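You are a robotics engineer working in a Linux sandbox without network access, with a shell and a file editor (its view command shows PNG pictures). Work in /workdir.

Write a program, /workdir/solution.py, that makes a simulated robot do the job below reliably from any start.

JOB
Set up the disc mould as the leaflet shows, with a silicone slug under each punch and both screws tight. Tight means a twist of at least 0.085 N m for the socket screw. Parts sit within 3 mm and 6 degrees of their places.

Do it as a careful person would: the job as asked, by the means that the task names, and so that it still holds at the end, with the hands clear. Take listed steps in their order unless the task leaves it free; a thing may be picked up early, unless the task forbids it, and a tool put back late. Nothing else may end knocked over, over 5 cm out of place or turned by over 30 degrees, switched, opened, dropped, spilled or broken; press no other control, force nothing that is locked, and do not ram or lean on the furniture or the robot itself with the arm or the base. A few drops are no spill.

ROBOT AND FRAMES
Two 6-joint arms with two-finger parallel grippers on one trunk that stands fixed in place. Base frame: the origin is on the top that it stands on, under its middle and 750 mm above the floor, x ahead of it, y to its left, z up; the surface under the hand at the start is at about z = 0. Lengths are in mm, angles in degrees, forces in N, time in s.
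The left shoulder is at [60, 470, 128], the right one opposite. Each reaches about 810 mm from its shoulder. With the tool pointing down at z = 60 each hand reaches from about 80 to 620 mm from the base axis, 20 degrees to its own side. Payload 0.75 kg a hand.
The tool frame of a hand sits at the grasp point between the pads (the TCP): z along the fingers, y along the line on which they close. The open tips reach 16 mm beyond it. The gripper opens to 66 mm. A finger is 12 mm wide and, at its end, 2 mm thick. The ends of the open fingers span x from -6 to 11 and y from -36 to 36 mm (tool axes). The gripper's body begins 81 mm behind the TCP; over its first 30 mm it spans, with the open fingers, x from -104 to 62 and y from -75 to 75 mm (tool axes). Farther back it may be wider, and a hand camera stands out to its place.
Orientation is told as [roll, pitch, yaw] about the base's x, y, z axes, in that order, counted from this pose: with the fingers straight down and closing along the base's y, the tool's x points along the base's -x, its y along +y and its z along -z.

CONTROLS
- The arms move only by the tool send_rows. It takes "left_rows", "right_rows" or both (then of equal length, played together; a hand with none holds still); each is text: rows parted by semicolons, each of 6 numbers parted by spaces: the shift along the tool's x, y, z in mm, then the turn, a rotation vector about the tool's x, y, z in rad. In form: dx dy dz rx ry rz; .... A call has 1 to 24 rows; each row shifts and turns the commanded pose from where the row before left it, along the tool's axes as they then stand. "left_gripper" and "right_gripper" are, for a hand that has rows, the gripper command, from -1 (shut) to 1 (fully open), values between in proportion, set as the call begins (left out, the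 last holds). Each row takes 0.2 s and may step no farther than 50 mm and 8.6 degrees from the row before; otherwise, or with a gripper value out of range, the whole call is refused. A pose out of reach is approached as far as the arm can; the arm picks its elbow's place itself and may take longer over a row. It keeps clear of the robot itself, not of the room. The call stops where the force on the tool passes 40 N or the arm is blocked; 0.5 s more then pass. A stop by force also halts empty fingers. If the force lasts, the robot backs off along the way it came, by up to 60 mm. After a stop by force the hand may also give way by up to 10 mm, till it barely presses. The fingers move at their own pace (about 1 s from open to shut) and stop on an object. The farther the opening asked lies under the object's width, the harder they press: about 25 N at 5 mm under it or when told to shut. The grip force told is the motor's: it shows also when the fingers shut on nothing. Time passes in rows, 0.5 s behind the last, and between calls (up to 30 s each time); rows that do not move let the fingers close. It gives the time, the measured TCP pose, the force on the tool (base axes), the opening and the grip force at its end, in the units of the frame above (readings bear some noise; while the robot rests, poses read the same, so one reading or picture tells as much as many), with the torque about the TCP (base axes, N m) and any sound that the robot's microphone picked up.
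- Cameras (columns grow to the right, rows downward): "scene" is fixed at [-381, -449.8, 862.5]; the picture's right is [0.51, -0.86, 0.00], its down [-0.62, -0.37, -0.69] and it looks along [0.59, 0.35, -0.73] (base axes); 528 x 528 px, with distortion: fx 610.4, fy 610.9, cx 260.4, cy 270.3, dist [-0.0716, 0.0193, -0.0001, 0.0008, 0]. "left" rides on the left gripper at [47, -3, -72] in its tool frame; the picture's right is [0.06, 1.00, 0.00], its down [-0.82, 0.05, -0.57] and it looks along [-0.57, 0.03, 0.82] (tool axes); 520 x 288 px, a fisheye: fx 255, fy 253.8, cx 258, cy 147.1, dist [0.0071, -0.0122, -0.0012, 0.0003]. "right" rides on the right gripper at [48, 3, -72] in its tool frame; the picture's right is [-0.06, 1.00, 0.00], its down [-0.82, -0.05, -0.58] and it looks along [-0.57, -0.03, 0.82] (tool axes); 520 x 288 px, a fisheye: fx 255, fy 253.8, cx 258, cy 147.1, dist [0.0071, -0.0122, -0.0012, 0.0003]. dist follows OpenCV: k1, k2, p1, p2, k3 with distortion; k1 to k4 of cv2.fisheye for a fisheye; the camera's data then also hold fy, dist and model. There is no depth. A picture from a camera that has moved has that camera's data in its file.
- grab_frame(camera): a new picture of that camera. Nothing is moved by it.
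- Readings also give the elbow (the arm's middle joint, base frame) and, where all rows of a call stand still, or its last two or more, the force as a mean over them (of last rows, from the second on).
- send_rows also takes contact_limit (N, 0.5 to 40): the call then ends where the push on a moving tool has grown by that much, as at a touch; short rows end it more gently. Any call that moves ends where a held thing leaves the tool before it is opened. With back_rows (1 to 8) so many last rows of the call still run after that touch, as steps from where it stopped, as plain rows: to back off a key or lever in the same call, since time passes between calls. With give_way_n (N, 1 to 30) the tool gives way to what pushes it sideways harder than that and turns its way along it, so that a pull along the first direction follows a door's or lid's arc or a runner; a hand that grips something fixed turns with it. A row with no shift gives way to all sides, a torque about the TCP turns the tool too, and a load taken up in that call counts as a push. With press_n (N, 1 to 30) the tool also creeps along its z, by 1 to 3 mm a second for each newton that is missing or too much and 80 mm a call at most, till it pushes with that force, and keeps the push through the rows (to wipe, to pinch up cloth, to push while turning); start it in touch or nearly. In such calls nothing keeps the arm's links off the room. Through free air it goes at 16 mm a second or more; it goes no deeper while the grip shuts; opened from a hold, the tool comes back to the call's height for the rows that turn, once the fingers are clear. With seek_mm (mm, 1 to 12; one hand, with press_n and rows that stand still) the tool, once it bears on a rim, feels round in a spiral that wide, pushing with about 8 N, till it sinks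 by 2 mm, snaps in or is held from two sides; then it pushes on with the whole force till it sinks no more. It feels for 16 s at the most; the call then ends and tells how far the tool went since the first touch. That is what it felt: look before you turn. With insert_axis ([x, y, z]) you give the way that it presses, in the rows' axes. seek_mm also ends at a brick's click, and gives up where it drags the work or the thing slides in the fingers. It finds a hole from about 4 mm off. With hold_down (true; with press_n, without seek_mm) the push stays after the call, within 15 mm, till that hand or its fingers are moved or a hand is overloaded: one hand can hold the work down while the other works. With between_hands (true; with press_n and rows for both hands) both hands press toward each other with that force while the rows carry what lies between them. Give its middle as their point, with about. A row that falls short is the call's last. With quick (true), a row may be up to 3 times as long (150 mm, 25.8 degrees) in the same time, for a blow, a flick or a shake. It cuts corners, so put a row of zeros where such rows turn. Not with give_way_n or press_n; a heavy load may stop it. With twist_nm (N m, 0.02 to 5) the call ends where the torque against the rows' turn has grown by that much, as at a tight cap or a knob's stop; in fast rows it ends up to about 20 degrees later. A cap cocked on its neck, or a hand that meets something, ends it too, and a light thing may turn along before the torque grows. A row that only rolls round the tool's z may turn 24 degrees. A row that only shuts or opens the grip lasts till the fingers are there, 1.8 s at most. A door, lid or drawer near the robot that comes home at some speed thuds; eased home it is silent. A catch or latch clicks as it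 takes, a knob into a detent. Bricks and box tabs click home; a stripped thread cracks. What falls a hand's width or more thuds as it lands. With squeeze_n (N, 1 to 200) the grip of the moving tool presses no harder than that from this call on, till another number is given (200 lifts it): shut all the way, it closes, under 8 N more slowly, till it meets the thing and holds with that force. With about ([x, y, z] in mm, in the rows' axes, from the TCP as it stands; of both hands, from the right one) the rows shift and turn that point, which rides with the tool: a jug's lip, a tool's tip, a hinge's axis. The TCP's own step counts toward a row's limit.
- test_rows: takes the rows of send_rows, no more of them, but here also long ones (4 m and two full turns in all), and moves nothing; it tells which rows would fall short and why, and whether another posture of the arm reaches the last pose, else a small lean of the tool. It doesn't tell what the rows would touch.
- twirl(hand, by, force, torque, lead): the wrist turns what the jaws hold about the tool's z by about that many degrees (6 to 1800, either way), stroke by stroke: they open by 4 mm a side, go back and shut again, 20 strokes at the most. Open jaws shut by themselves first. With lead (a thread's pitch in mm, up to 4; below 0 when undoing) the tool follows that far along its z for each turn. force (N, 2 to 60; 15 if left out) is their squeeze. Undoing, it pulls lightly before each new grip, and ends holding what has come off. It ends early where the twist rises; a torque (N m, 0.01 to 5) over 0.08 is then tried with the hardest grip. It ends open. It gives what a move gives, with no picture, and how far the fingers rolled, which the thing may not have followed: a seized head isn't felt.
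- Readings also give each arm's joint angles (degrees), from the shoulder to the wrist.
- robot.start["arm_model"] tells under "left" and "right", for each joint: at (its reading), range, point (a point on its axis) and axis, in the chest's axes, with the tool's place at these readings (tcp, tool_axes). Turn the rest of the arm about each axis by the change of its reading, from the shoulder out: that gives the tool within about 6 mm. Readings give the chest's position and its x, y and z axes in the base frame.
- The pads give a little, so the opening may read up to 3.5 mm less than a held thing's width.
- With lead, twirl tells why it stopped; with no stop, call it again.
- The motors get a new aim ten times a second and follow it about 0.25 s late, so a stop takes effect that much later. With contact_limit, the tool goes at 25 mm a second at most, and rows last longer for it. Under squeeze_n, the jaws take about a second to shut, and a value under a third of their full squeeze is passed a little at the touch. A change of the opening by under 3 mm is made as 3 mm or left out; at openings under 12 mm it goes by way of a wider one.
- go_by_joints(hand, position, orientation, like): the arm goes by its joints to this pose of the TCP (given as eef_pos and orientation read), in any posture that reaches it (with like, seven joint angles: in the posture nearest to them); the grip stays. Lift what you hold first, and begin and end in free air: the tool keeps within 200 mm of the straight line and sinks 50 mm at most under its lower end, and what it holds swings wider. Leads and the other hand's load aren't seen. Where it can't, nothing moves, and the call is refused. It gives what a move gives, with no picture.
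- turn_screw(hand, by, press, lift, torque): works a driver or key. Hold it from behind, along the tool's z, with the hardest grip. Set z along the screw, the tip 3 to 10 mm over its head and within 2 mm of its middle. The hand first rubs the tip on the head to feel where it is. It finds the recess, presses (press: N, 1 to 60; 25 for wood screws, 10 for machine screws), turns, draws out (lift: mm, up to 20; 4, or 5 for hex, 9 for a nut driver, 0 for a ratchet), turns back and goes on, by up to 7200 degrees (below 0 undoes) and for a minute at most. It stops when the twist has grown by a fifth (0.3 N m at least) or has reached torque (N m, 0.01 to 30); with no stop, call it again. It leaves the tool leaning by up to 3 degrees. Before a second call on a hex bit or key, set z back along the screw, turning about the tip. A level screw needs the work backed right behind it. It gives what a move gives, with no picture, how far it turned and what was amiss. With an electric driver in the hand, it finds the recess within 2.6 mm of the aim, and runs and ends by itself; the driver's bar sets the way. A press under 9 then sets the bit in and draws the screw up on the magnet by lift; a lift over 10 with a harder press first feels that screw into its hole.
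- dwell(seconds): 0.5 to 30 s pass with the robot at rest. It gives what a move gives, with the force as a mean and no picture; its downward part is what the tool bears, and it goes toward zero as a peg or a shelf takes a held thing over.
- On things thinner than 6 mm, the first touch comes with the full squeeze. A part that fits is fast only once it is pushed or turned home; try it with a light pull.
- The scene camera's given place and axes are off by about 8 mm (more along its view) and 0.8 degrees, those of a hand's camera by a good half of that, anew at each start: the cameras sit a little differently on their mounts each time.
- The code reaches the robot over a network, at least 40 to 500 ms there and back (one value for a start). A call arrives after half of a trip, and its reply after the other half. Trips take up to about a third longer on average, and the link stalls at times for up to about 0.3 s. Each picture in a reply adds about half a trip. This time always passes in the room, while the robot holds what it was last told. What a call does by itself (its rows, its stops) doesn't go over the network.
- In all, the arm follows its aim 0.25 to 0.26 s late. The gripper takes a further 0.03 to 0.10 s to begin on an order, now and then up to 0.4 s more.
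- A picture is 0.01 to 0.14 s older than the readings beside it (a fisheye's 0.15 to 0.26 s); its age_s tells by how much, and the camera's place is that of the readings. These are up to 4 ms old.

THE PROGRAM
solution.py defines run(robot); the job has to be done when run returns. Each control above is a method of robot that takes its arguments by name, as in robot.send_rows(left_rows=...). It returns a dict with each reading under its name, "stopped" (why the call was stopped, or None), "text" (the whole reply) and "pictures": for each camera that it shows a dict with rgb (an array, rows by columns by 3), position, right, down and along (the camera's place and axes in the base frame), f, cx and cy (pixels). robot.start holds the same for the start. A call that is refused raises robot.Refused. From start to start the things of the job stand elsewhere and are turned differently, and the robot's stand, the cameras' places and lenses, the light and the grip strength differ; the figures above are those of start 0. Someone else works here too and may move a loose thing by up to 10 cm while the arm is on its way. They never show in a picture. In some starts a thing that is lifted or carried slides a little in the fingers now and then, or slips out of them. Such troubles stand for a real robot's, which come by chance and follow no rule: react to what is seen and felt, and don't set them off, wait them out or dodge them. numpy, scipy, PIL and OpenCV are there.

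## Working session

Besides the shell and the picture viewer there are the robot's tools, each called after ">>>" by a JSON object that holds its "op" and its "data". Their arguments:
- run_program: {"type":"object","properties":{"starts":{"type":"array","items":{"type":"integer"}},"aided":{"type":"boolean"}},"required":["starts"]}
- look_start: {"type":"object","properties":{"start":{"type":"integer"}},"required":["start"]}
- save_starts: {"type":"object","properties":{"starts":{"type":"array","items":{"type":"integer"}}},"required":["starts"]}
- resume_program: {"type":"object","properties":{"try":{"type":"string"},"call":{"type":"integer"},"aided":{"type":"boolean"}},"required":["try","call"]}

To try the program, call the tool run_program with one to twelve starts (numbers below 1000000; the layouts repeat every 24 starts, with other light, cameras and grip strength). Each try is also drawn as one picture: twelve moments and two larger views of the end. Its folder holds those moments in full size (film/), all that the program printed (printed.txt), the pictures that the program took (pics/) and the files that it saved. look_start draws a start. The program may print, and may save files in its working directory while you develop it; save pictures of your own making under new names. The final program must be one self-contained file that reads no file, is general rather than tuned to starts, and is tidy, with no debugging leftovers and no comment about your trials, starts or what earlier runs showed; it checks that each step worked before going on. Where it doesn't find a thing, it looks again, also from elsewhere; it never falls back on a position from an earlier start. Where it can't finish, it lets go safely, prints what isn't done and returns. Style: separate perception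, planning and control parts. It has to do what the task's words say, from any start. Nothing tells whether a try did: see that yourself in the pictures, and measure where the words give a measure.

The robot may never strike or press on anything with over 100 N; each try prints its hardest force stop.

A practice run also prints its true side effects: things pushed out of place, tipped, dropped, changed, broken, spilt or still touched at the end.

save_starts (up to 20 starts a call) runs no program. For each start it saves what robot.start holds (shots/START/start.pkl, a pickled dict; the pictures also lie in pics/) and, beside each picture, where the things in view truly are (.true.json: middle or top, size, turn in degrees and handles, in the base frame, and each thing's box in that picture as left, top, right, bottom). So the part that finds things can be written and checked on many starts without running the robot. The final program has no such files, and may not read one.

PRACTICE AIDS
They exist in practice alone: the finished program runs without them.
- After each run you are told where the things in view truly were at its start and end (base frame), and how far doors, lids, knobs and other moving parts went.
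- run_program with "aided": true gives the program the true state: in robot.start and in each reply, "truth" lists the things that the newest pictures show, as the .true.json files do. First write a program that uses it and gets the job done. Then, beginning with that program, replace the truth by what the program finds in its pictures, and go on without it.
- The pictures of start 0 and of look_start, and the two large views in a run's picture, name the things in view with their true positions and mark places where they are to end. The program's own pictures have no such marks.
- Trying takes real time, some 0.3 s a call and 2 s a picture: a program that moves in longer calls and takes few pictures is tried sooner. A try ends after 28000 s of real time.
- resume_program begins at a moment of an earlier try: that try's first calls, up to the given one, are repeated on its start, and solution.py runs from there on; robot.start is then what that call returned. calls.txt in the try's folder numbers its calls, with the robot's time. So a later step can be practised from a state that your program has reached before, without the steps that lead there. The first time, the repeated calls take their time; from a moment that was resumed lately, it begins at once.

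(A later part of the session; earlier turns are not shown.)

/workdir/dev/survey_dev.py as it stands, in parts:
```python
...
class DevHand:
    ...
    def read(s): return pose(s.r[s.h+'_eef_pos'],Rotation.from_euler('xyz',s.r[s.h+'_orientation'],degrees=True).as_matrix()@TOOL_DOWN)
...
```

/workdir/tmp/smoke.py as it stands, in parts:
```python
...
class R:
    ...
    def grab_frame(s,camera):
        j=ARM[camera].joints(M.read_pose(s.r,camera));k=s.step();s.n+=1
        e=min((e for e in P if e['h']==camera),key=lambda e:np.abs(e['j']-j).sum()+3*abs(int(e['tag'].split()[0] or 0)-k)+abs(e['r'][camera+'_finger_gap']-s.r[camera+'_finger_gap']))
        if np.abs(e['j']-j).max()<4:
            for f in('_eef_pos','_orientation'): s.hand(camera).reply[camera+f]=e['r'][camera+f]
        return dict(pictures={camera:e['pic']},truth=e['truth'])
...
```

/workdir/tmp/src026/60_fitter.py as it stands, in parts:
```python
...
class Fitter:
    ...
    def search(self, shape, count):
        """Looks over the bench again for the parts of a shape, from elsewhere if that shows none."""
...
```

View /workdir/tmp/v.png

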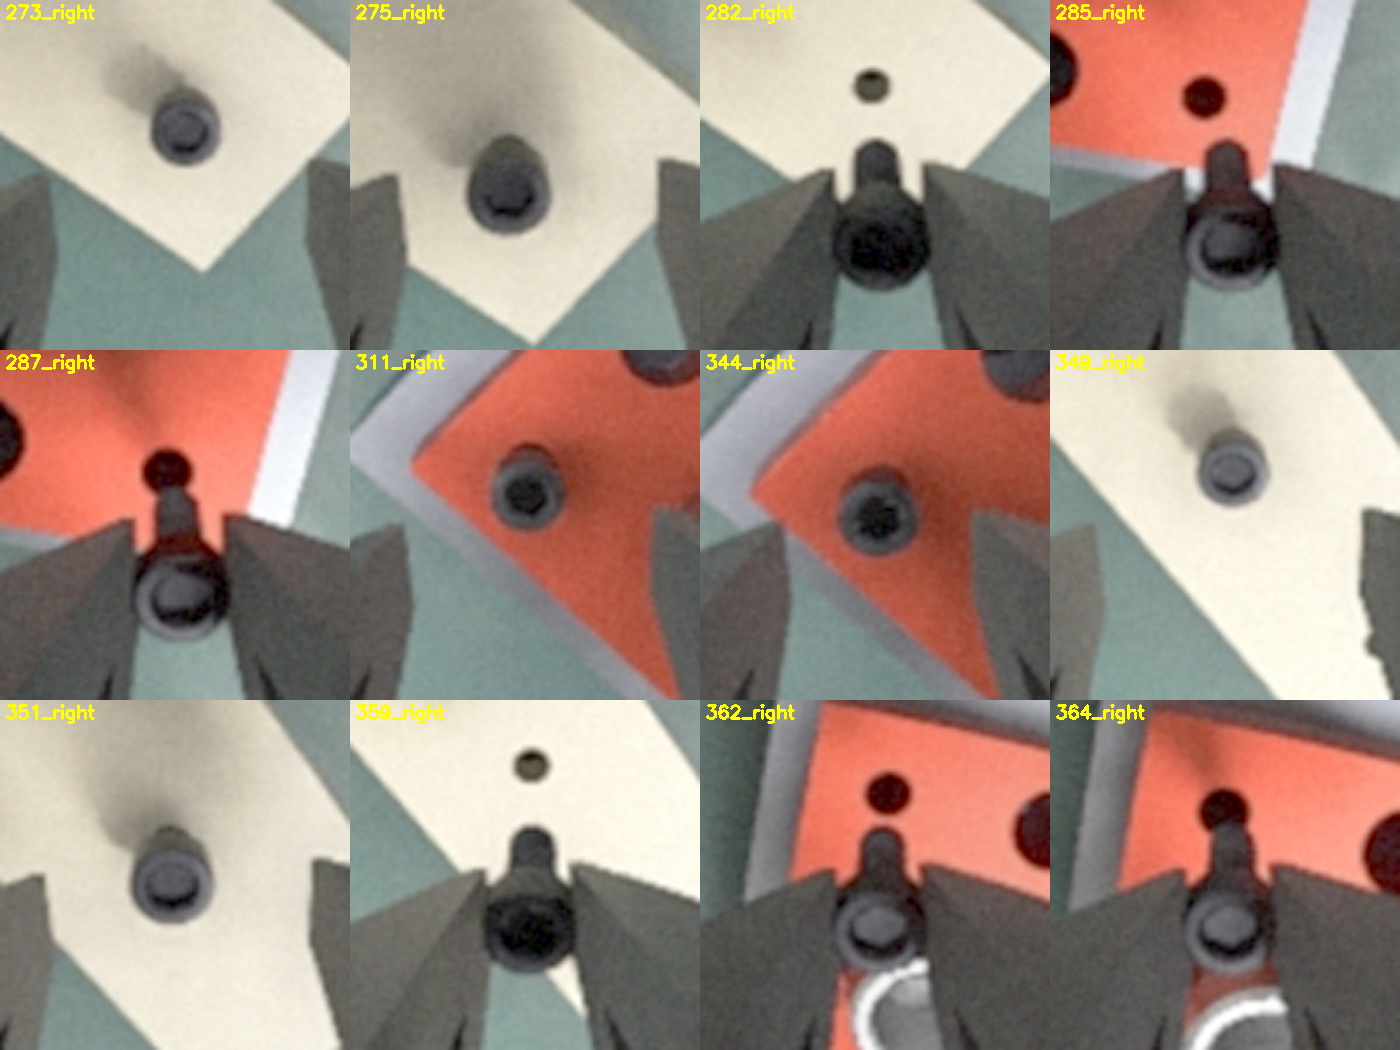

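```bash
cd /workdir; grep -l "no screw's head" runs/0[23]*/notes.txt; for f in $(grep -l "no screw's head" runs/03[3-8]*/notes.txt); do echo $f; grep -B34 "no screw's head" $f | cut -c1-150 | head -40; done; grep -h TROUBLE runs/03[3478]*/notes.txt | sed 's/^ *[0-9]* //; s/row [0-9]*/row/' | cut -c1-110 | sort | uniq -c | sort -rn
```

```text
runs/034_start49/notes.txt
runs/034_start49/notes.txt
 217      gap -0.3 miss 0.4 down 1.7 lag -0.6 [-0.69  0.38 -2.29] 0.7
 218      gap -2.3 miss 0.6 down 1.7 lag -0.6 [-0.58  0.17 -3.99] 0.9
 228      sunk 2.5 lag 4.3 10.9
 228   sunk to 28.5
 232   group bolster 0.79 0.78 [ 0.53  0.1   0.05  0.4  -0.25  0.06]
 232   judge 0.93 0.41 [ 0.38 -0.31 -0.01 -0.04 -0.16  0.01]
 232 == set in the screw at (-80.0, -13.0) 
 234  take screw right 0 60 [ 231.33 -169.53   13.  ] 0
 238   group rack 0.90 0.24 [ 0.55  1.22  1.33  0.15 -0.27  0.12]
 238   spare screw 0.86 0.69 [-0.09  0.13  0.   -0.02  0.   -0.  ]
 240   spare screw 0.78 0.67 [-0.21 -0.09  0.05  0.01 -0.01 -0.  ]
 247   shut 8.4 32.8 [0.24 0.98 0.19]
 249   held 0.79 0.60 [-0.24 -0.2  -0.11  0.72 -0.12 -0.04] slid 0.82 [ 0.04 -0.14 -0.8   1.31 -0.29 -0.09] 8.4 
 252   held 0.71 0.60 [-0.12 -0.28 -0.18  0.61 -0.54 -0.05] slid 0.55 [ 5.28 -0.74  4.1   2.33  3.04 -0.45] 8.4 
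 252   group bolster 0.74 0.27 [-0.34  1.07  0.63  0.84 -0.06  0.15]
 252   target 0.97 0.24 [ 0.25 -0.27 -0.02]
 254   held 0.71 0.60 [-0.06 -0.27 -0.16  0.57  0.25 -0.05] slid 0.59 [ 2.14 -0.18  3.36  0.74  4.13 -0.11] 8.4 
 254   group bolster 0.72 0.23 [ 0.06  0.77  0.37  0.77 -0.21  0.11]
 254   target 0.96 0.20 [ 0.3  -0.27 -0.02]
 254   peck (0, 0) [ 0.42  0.21 10.3  -0.5   0.03  0.21]
 255      gap 10.3 miss 1.3 down 3.0 lag -inf [0.42 0.54 6.82] 2.2
 256      gap 6.8 miss 0.5 down 3.0 lag -2.3 [ 0.69 -0.01  1.44] 0.1
 257      gap 1.4 miss 0.7 down 0.0 lag -0.7 [-0.31 -0.16  0.74] -1.6
 258      gap 0.7 miss 0.4 down 1.7 lag 0.8 [-0.61 -0.05  0.54] 0.9
 259      gap 0.5 miss 0.6 down 1.7 lag -0.2 [-0.73 -0.39 -2.14] -1.1
 260      gap -2.1 miss 0.7 down 1.7 lag 1.2 [-0.73 -0.29 -2.44] 1.7
 261      gap -2.4 miss 0.7 down 1.7 lag 0.2 [-0.85 -0.83 -5.22] -0.6
 266      sunk 4.2 lag 4.6 8.1
 266   sunk to 28.2
 269 == start the screw at (-80.0, -13.0) 
 271  turn left 41.88432269871089 -198.1156773012891
 275   group bolster 0.77 0.52 [-0.38  0.09 -1.2   0.64  0.27  0.01]
 275   screw 0.30 0.67 [ 0.07 -0.2  -1.3 ] 26.0 [([26.0, 55.0], 15, -8.0)]
 282   stroke 21.0 {} 0.7 13.5 [-3.59 -1.44  7.37] 0.2 13.5 [-3.59 -1.44  7.37] turned 0 False
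 283 TROUBLE Absent the fingers find no screw's head
     46 TROUBLE Askew this grasp of the slug does not suit its seat
     41 TROUBLE Trouble the screw does not go down
     32 TROUBLE Trouble DROP
     28 TROUBLE Trouble the pillar is not home
     12 TROUBLE Absent no pillar is in sight
     11 TROUBLE Trouble the left arm was stopped in row (left hand): the held thing left the tool; the commanded pose 
      9 TROUBLE Trouble the fingers do not get to the slug
      9 TROUBLE MouldMoved the mould is not where it was
      9 TROUBLE Absent the pillar is not where it was
      8 TROUBLE Askew this grasp of the punch does not suit its seat
      8 TROUBLE Absent the screw is not where it was
      8 TROUBLE Absent the fingers have missed the slug
      8 TROUBLE Absent no insert is in sight
      7 TROUBLE Trouble the insert is not home
      7 TROUBLE Absent the insert is not where it was
      6 TROUBLE Trouble the right arm was stopped in row (right hand): the held thing left the tool; the commanded pos
      6 TROUBLE Trouble the fingers do not get to the punch
      6 TROUBLE Askew this grasp of the insert does not suit its seat
      6 TROUBLE Absent no screw is in sight
      5 TROUBLE Trouble the screw is not home
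      5 TROUBLE Absent the punch is not where it was
      4 TROUBLE Trouble the punch is not home
      4 TROUBLE Trouble the press plate is not home
      4 TROUBLE Absent no thermometer is in sight
      4 TROUBLE Absent no press plate is in sight
      3 TROUBLE Trouble the thermometer is not home
      3 TROUBLE Trouble the fingers do not get to the screw
      3 TROUBLE Absent no punch is in sight
      2 TROUBLE Trouble the fingers do not get to the insert
      2 TROUBLE Absent the slug is not where it was
      1 TROUBLE Trouble the screw is not down
      1 TROUBLE Trouble the screw has turned in the fingers
      1 TROUBLE Trouble the right arm was stopped in row (right hand): the force on the tool passed its limit at 45 N 
      1 TROUBLE Trouble the punch has turned in the fingers
      1 TROUBLE Trouble the press plate lies off its place
      1 TROUBLE Askew this grasp of the screw does not suit its seat
      1 TROUBLE Absent the fingers find no screw's head
```

```bash
cd /workdir; cat > tmp/scr.py <<'E'
import glob,re,numpy as np
rows=[]
for f in sorted(glob.glob('/workdir/runs/03[3478]_*/notes.txt')):
    L=open(f).read().split('\n');on=False;cur=[]
    for l in L:
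        if ' == ' in l:
            if on and cur: rows.append((f.split('/')[-2],cur))
            on='set in the screw' in l and 'recover' not in l;cur=[]
        elif on: cur.append(l)
for r,c in rows:
    pk=[l for l in c if ' peck ' in l];g=[l for l in c if ' gap ' in l];s=[l for l in c if ' sunk to' in l]
    if not s: continue
    n=int(s[0].split()[0])-int(pk[-1].split()[0])
    last=[re.search(r'lag (\S+) \[(.*?)\]',l) for l in g]
    off=[np.array(m[2].split(),float) for m in last];near=[o for o in off if -2<o[2]<1.2]
    print(r[-11:].replace('start',''),'pecks',len(pk),'calls',n,'gaps',len(g),'stay',len(near),'off %.1f'%max([np.hypot(*o[:2]) for o in near]+[0]),s[0].split()[-1],end=' | ' )
    if rows.index((r,c))%2: print()
E
python tmp/scr.py
```

```text
033_0 pecks 1 calls 14 gaps 6 stay 3 off 1.4 26.9 | 
033_0 pecks 1 calls 13 gaps 6 stay 3 off 1.6 28.0 | 033_18 pecks 1 calls 18 gaps 10 stay 5 off 1.5 26.8 | 033_19 pecks 1 calls 12 gaps 6 stay 3 off 1.0 28.6 | 033_2 pecks 1 calls 13 gaps 6 stay 2 off 1.0 27.6 | 
033_2 pecks 1 calls 18 gaps 8 stay 3 off 2.3 22.2 | 
033_20 pecks 1 calls 12 gaps 6 stay 1 off 0.4 28.8 | 033_21 pecks 1 calls 18 gaps 10 stay 6 off 1.8 28.7 | 
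033_21 pecks 1 calls 12 gaps 6 stay 3 off 0.9 28.1 | 
033_22 pecks 1 calls 13 gaps 7 stay 2 off 0.3 25.6 | 033_22 pecks 1 calls 12 gaps 5 stay 2 off 0.6 26.7 | 
033_23 pecks 1 calls 13 gaps 6 stay 0 off 0.0 26.4 | 033_23 pecks 1 calls 14 gaps 7 stay 4 off 1.3 26.4 | 034_41 pecks 1 calls 14 gaps 8 stay 6 off 1.8 29.2 | 
034_41 pecks 1 calls 12 gaps 6 stay 3 off 1.0 27.1 | 034_42 pecks 1 calls 20 gaps 12 stay 7 off 2.3 26.0 | 
034_42 pecks 1 calls 13 gaps 7 stay 3 off 1.0 26.9 | 034_43 pecks 1 calls 13 gaps 6 stay 2 off 0.5 26.3 | 
034_43 pecks 1 calls 12 gaps 5 stay 2 off 1.3 24.8 | 034_44 pecks 1 calls 13 gaps 6 stay 4 off 1.2 26.0 | 
034_44 pecks 1 calls 13 gaps 6 stay 3 off 0.7 28.3 | 034_45 pecks 1 calls 14 gaps 6 stay 2 off 0.8 25.6 | 
034_45 pecks 1 calls 16 gaps 9 stay 4 off 2.7 26.8 | 034_46 pecks 1 calls 16 gaps 10 stay 5 off 1.4 25.8 | 
034_46 pecks 1 calls 12 gaps 6 stay 3 off 1.1 25.8 | 034_47 pecks 1 calls 11 gaps 5 stay 2 off 0.5 27.5 | 
034_47 pecks 1 calls 14 gaps 7 stay 3 off 0.6 26.2 | 034_48 pecks 1 calls 13 gaps 5 stay 2 off 1.3 26.8 | 
034_48 pecks 1 calls 11 gaps 6 stay 1 off 1.1 28.6 | 034_49 pecks 1 calls 12 gaps 7 stay 2 off 0.6 28.2 | 
034_49 pecks 1 calls 11 gaps 4 stay 2 off 0.8 28.2 | 
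034_49 pecks 1 calls 11 gaps 5 stay 3 off 0.7 27.4 | 
034_50 pecks 1 calls 17 gaps 10 stay 5 off 1.3 25.4 | 034_50 pecks 1 calls 12 gaps 6 stay 2 off 0.7 27.2 | 
034_51 pecks 1 calls 15 gaps 9 stay 2 off 1.0 27.5 | 034_51 pecks 1 calls 18 gaps 11 stay 3 off 2.1 25.4 | 
034_52 pecks 1 calls 16 gaps 11 stay 8 off 1.5 28.6 | 034_52 pecks 1 calls 13 gaps 7 stay 2 off 0.8 25.4 | 
037_53 pecks 1 calls 34 gaps 6 stay 3 off 1.5 25.1 | 037_53 pecks 1 calls 34 gaps 6 stay 2 off 1.0 28.1 | 
037_54 pecks 1 calls 25 gaps 3 stay 0 off 0.0 25.9 | 037_54 pecks 1 calls 12 gaps 5 stay 2 off 1.3 26.7 | 
037_55 pecks 1 calls 39 gaps 5 stay 1 off 0.4 25.7 | 037_55 pecks 1 calls 23 gaps 7 stay 5 off 1.5 26.2 | 
037_56 pecks 1 calls 40 gaps 9 stay 3 off 0.6 27.6 | 037_56 pecks 1 calls 46 gaps 13 stay 9 off 1.9 25.8 | 
037_57 pecks 1 calls 12 gaps 4 stay 1 off 0.8 25.8 | 037_57 pecks 1 calls 12 gaps 6 stay 2 off 0.9 26.6 | 
037_58 pecks 1 calls 17 gaps 9 stay 5 off 1.5 25.2 | 037_58 pecks 1 calls 34 gaps 5 stay 2 off 1.0 26.2 | 
037_59 pecks 1 calls 20 gaps 13 stay 6 off 1.8 26.7 | 037_59 pecks 1 calls 30 gaps 6 stay 3 off 0.4 29.2 | 
037_60 pecks 1 calls 42 gaps 5 stay 2 off 3.0 27.4 | 037_60 pecks 1 calls 12 gaps 6 stay 2 off 0.8 26.3 | 
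037_61 pecks 1 calls 26 gaps 8 stay 2 off 1.6 25.7 | 037_61 pecks 1 calls 36 gaps 5 stay 2 off 0.8 27.6 | 
037_62 pecks 1 calls 42 gaps 6 stay 1 off 0.4 29.4 | 037_62 pecks 1 calls 12 gaps 6 stay 2 off 0.4 26.6 | 
037_63 pecks 1 calls 25 gaps 7 stay 4 off 1.2 26.3 | 037_63 pecks 1 calls 21 gaps 6 stay 2 off 0.7 26.6 | 
037_64 pecks 1 calls 24 gaps 8 stay 5 off 2.1 25.9 | 037_64 pecks 1 calls 17 gaps 10 stay 8 off 1.9 25.9 | 
038_65 pecks 1 calls 35 gaps 7 stay 5 off 1.7 26.7 | 038_65 pecks 1 calls 14 gaps 7 stay 2 off 0.5 26.2 | 
038_66 pecks 2 calls 46 gaps 13 stay 4 off 1.7 25.5 | 038_66 pecks 1 calls 13 gaps 6 stay 3 off 0.8 27.1 | 
038_67 pecks 1 calls 16 gaps 10 stay 4 off 2.4 26.9 | 038_67 pecks 1 calls 17 gaps 10 stay 5 off 1.5 25.7 | 
038_68 pecks 1 calls 17 gaps 11 stay 3 off 0.6 26.1 | 038_68 pecks 1 calls 13 gaps 7 stay 3 off 1.4 26.7 | 
038_69 pecks 1 calls 48 gaps 7 stay 3 off 1.1 28.3 | 038_69 pecks 1 calls 40 gaps 5 stay 1 off 0.6 27.3 | 
038_70 pecks 1 calls 15 gaps 7 stay 2 off 1.4 25.7 | 038_70 pecks 1 calls 15 gaps 9 stay 3 off 1.0 26.6 | 
038_71 pecks 1 calls 18 gaps 9 stay 5 off 3.1 25.3 | 038_71 pecks 1 calls 37 gaps 7 stay 3 off 1.2 28.0 | 
038_72 pecks 1 calls 14 gaps 7 stay 5 off 1.3 27.2 | 038_72 pecks 1 calls 15 gaps 8 stay 3 off 0.7 25.8 | 
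038_73 pecks 1 calls 39 gaps 7 stay 2 off 0.8 27.0 | 038_73 pecks 1 calls 13 gaps 8 stay 1 off 0.5 26.5 | 
038_74 pecks 1 calls 13 gaps 7 stay 2 off 1.1 25.8 | 038_74 pecks 1 calls 14 gaps 8 stay 3 off 0.8 26.8 | 
038_75 pecks 1 calls 14 gaps 6 stay 3 off 1.8 26.6 | 038_75 pecks 1 calls 28 gaps 5 stay 2 off 0.4 26.2 | 
038_76 pecks 1 calls 30 gaps 5 stay 1 off 2.2 26.7 | 038_76 pecks 1 calls 15 gaps 9 stay 4 off 1.0 26.9 | 
```

```bash
cd /workdir; cat > solution.py <<'E'
def run(robot):
    s=robot.start
    print({k:s[k] for k in s if k.startswith('right') and 'joint' not in k})
    r=robot.grab_frame(camera='right')
    print([t for t in r.get('truth',[]) if 'screw' in t['name']])
E
```

```text
(no output)
```

>>> {"op": "resume_program", "data": {"try": "039_start81", "call": 346, "aided": true}}

```text
start 81: the program ran to its end; ended at 453 s after 1 calls; force stops 0; side effects: dm screw1 is still touched; picture: runs/040_start81/film.png
truly, at the start (base frame, mm): mould bolster middle [165.0, -73.0, 14.0], turned -124.0 degrees; cavity insert middle [67.0, 128.0, 20.0], turned -96.0 degrees; silicone slug middle [301.0, -155.0, 6.0], turned -110.0 degrees; brass punch middle [151.0, -212.0, 14.0], turned -89.0 degrees; cavity insert middle [-4.0, 205.0, 20.0], turned -111.0 degrees; silicone slug middle [134.0, -317.0, 6.0], turned -121.0 degrees; brass punch middle [43.0, -307.0, 14.0], turned -78.0 degrees; cavity insert middle [49.0, 290.0, 20.0], turned -100.0 degrees; silicone slug middle [200.0, -240.0, 6.0], turned -98.0 degrees; brass punch middle [122.0, -262.0, 14.0], turned -101.0 degrees; retainer plate middle [151.0, 209.0, 6.0], turned -107.0 degrees; press plate middle [259.0, 199.0, 6.0], turned -102.0 degrees; guide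 pillar middle [279.0, -335.0, 44.0], turned -87.0 degrees; guide pillar middle [282.0, -385.0, 44.0], turned -87.0 degrees; stem thermometer middle [285.0, -443.0, 28.0], turned -87.0 degrees; socket screw middle [274.0, -245.0, 26.0], turned -87.0 degrees
truly, at the end (base frame, mm): mould bolster middle [165.0, -73.0, 14.0], turned -124.0 degrees; cavity insert middle [192.0, -33.0, 30.0], turned -101.0 degrees; silicone slug middle [301.0, -155.0, 6.0], turned -110.0 degrees; brass punch middle [151.0, -212.0, 14.0], turned -89.0 degrees; cavity insert middle [152.0, -93.0, 30.0], turned -161.0 degrees; silicone slug middle [134.0, -317.0, 6.0], turned -121.0 degrees; brass punch middle [43.0, -307.0, 14.0], turned -78.0 degrees; cavity insert middle [173.0, -63.0, 30.0], turned -107.0 degrees; silicone slug middle [200.0, -240.0, 6.0], turned -98.0 degrees; brass punch middle [122.0, -262.0, 14.0], turned -101.0 degrees; retainer plate middle [172.0, -63.0, 34.0], turned -124.0 degrees; press plate middle [259.0, 199.0, 6.0], turned -102.0 degrees; guide pillar middle [279.0, -335.0, 44.0], turned -87.0 degrees; guide pillar middle [282.0, -385.0, 44.0], turned -87.0 degrees; stem thermometer middle [285.0, -443.0, 28.0], turned -87.0 degrees; socket screw middle [200.0, 0.0, 36.0], turned 46.0 degrees
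{'right_eef_pos': [145.4, -121.8, 61.2], 'right_orientation': [0.0, 1.2, 70.1], 'right_ft_force': [0.2, -0.5, 9.5], 'right_moment': [-0.33, 0.04, 0.01], 'right_finger_gap': 8.6, 'right_gripper_force': 30.2, 'right_elbow': [84.9, -368.1, 414.8]}
[{'name': 'socket screw', 'centre': [200.0, 0.0, 36.0], 'size': [10.0, 10.0, 26.0], 'yaw': 46.0, 'tilt': 0, 'foot_top_z': [23.0, 49.0]}]
```

```bash
cd /workdir; ls runs/040_start81/pics | tail -4; python - <<'E'
import cv2,numpy as np,glob
f=sorted(glob.glob('/workdir/runs/040_start81/pics/*right.png'))[-1];print(f)
im=cv2.imread(f);a=cv2.resize(im[20:160,190:330],None,fx=5,fy=5,interpolation=cv2.INTER_CUBIC);a=(255*(a/255.)**0.6).astype(np.uint8)
b=np.zeros((700,520,3),np.uint8);b[:288]=im
cv2.imwrite('/workdir/tmp/v.png',np.hstack([a,b]))
E
```

```text
384_right.json
384_right.png
/workdir/runs/040_start81/pics/384_right.png
```

View /workdir/tmp/v.png

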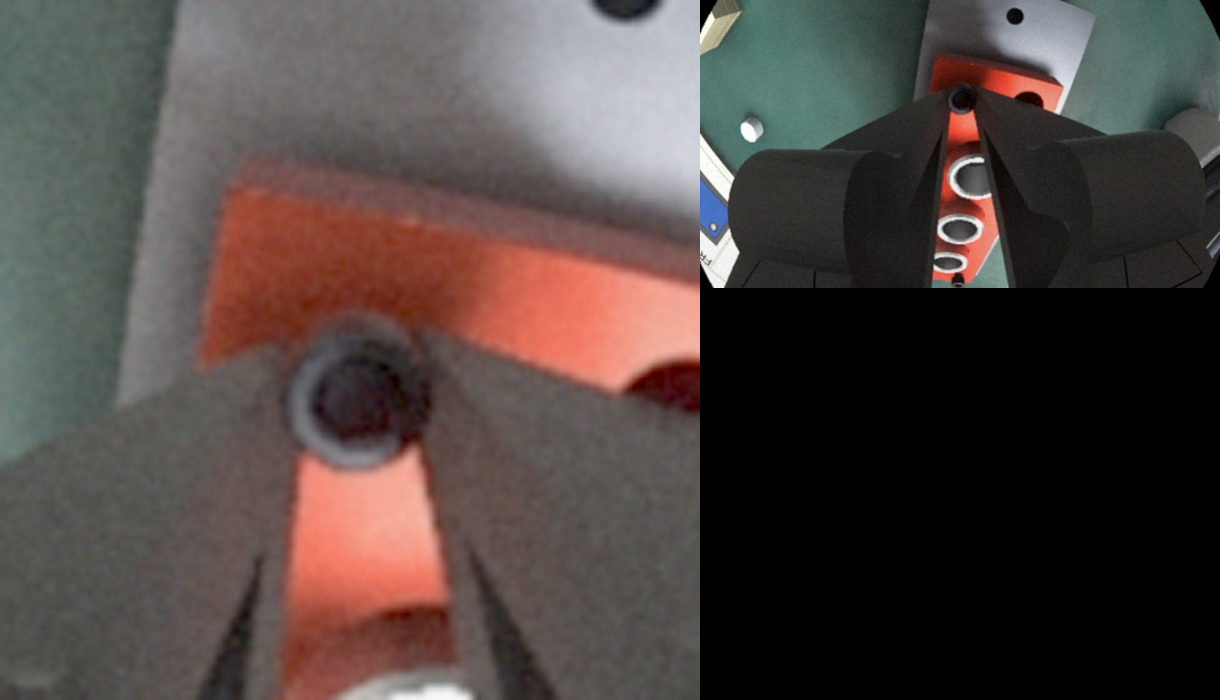

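```bash
cd /workdir; cp tmp/final_a.py solution.py; cat tmp/as.py | head -20; cat dev/e21.py; cat dev/off.py | head -40
```

```text
# usage: as.py RUN state a b shape x y : find_astray on logged pictures
import sys,types,pickle,numpy as np,os
os.system('cd /workdir; cat src/[0-8]*.py dev/devlib.py > /tmp/m.py')
M=types.ModuleType('solution');sys.modules['solution']=M;exec(compile(open('/tmp/m.py').read(),'/tmp/m.py','exec'),M.__dict__)
globals().update({k:v for k,v in M.__dict__.items() if not k.startswith('__')})
def setup(run,state,a,b):
    d=pickle.load(open('/workdir/runs/%s/log.pkl'%run,'rb'));job=load_state(None,'/workdir/runs/%s/state%d.pkl'%(run,state));cal=job.bench.calibration;P=[]
    for e in d['log']:
        if e['kind']=='pic' and a<=e['n']<=b:
            h=e['h'];p=Picture(e['pic'],h,cal.arms[h].joints(read_pose(e['r'],h)),e['r'][h+'_finger_gap']);p.mask_fingers(cal.mount(h));p.raw=e['pic']['rgb'];p.truth=e['truth'];P.append(p)
    return job,P
# forced drops (dev experiment): exercise the recovery. Screws are not turned here.
SAVED=set();PLAN={};RNG=None;NOTE=[]
def checkpoint(job,step,trouble):
    robot=job.hands.of['left'].robot;k=leaflet_steps().index(step);robot.tag='%d %s'%(k,step)
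    if not trouble:
        name='state%d_%d.pkl'%(k,robot.n);save_state(job,robot,name)
        if k not in SAVED and k%4==1: finish(job,robot)
        SAVED.add(k)
    if trouble and 'suit its seat' not in str(trouble): NOTE.append('%d:%s'%(k,str(trouble).replace('the ','')[:22]))
def finish(job,robot): dump(robot,cal=(job.bench.calibration.errors,job.bench.calibration.mounts),B=job.bench.mould and job.bench.mould.pose)
_travel=Hands.travel
def travel(self,tool,obstacles=()):
    hand=self.at_work
    k=int(hand.robot.tag.split()[0] or 0)
    if hand.held and k in PLAN:
        tilt=PLAN.pop(k);path=self.space(obstacles).path(hand.arm.joints(hand.tool),hand.arm.joints(tool))
        st=[hand.joints]+[hand.calibration.joints(hand.side,hand.arm.tool(j)) for j in path]
        J=[j for a,b in zip(st,st[1:]) for j in hand.arm.between(a,b)];n=max(1,int(len(J)*RNG.uniform(.25,.7)))
        hand.regain_step();hand.follow(J[:n])
        if tilt:
            T=hand.tool;c=carry(T,PINCH);r=(c-hand.arm.shoulder)*(1,1,0);ax=turn(UP*RNG.uniform(-1.3,1.3))@np.cross(r/norm(r),UP)
            G=pose(c)@pose(rotation=turn(ax*np.radians(tilt)))@pose(-c)@T
            if self.space(()).postures([G])[1][0]>5: hand.slide(G,25)
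        note('FORCED DROP',hand.held.shape.name,tilt,carry(hand.tool,hand.held.place))
        hand.set_opening(hand.held.width+25);hand.set_opening(0)
        raise Trouble('DROP')
    _travel(self,tool,obstacles)
Hands.travel=travel
def run(robot):
    global RNG
    import traceback
    robot=Spy(robot);job=Job(robot);S=leaflet_steps();robot.tag='0'
    RNG=np.random.default_rng(int(abs(robot.start['right_eef_pos'][0]*100+robot.start['left_eef_pos'][1]*10)))
    ks=lambda sh:[k for k,s in enumerate(S) if s.action=='set in' and s.seat.shape is sh]
    PLAN[RNG.choice(ks(SCREW))]=0;PLAN[RNG.choice(ks(PUNCH))]=RNG.choice([0,30])
    PLAN[RNG.choice(ks(PILLAR)+ks(PILLAR)+ks(THERMOMETER))]=0;PLAN[RNG.choice(ks(INSERT)+ks(SLUG))]=45
    job.done|={s for s in S if s.action in('start','tighten')};job.ATTEMPTS=8
    try:
        while job.open_steps:
            try: job.work()
            except Trouble as e:
                note('END',e);NOTE.append('END');st=job.open_steps[0]
                job.stand_down();job.done.add(st);job.fitter.was_at_seat=False
                if st.seat is None or st.seat.shape in(INSERT,RETAINER): break
                if st.seat.shape is SLUG: job.done|={s for s in S if s.seat and s.seat.shape is PUNCH and s.seat.place==st.seat.place}
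        job.stand_down()
    except Exception: note(traceback.format_exc());NOTE.append('CRASH '+robot.tag)
    finally: finish(job,robot);print(' '.join(NOTE)[:400])
"""offline helpers on top of the src modules"""
import glob,pickle,sys,time
sys.path.insert(0,'/workdir/tmp')
from mont import mont
for f in sorted(glob.glob('/workdir/src/[0-4]*.py')): exec(compile(open(f).read(),f,'exec'))
np.set_printoptions(precision=2,suppress=True,linewidth=200)
def loadlog(run): return pickle.load(open(f'/workdir/runs/{run}/log.pkl','rb'))
def readpose(r,h): return pose(r[h+'_eef_pos'],Rotation.from_euler('xyz',r[h+'_orientation'],degrees=True).as_matrix()@TOOL_DOWN)
ARMS={h:Arm(h) for h in('left','right')}
def mkpic(e):
    h=e['h'];p=Picture(e['pic'],h,ARMS[h].joints(readpose(e['r'],h)),e['r'][h+'_finger_gap']);p.raw=e['pic']['rgb'];p.tag=e['tag'];return p
def nominal(d,h):
    p=d['start']['pictures'][h];return inv(readpose(d['start'],h))@pose(p['position'],Rotation.from_matrix(np.c_[p['right'],p['down'],p['along']]).as_matrix())
def canvas(p,s=2): return cv2.resize(p.raw[...,::-1].copy(),None,fx=s,fy=s,interpolation=cv2.INTER_CUBIC)
def dots(im,px,s=2,col=(0,255,255)):
    for u in px: cv2.circle(im,(int((u[0]+.5)*s),int((u[1]+.5)*s)),0 if s<4 else 1,col,-1)
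    return im
def overlay(p,shape,cp,s=2,im=None,col=(0,255,255),blockers=()):
    return dots(canvas(p,s) if im is None else im,visible_edges(p,shape,cp,blockers)[1],s,col)
def crop(p,cp,shape,half=45,s=4,draw=True,blockers=()):
    c=p.project(carry(cp,[[0,0,shape.height*.7]]))[0];im=overlay(p,shape,cp,s,blockers=blockers) if draw else canvas(p,s)
    return cv2.getRectSubPix(im,(2*half*s,2*half*s),(float(c[0]*s),float(c[1]*s)))
def alltruth(d):
    T={}
    for t in d['start']['truth']+[t for e in d['log'] for t in (e.get('truth') or [])]: T[(t['name'],tuple(t['centre']))]=t
    return list(T.values())
def tpose(t): return flat_pose(t['centre'][0],t['centre'][1],t['yaw'],t['foot_top_z'][0])
def loadrun(run):
    d=loadlog(run);cal=Calibration(ARMS)
    if 'cal' in d: cal.errors,cal.mounts=d['cal']
    pics=[mkpic(e) for e in d['log'] if e['kind']=='pic']
    for p,e in zip(pics,[e for e in d['log'] if e['kind']=='pic']):
        p.n=e.get('n');p.truth=e.get('truth')
        if p.side in cal.mounts:p.mask_fingers(cal.mount(p.side))
    return d,cal,pics
def load6(run):
    d=loadlog(run);cal=Calibration(ARMS);c,lm=pickle.load(open(f'/workdir/tmp/cal_{run}.pkl','rb'))
    for h in c:cal.errors[h],cal.mounts[h]=c[h]
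    pics=[mkpic(e) for e in d['log'] if e['kind']=='pic']
    for p in pics:p.mask_fingers(cal.mount(p.side))
```

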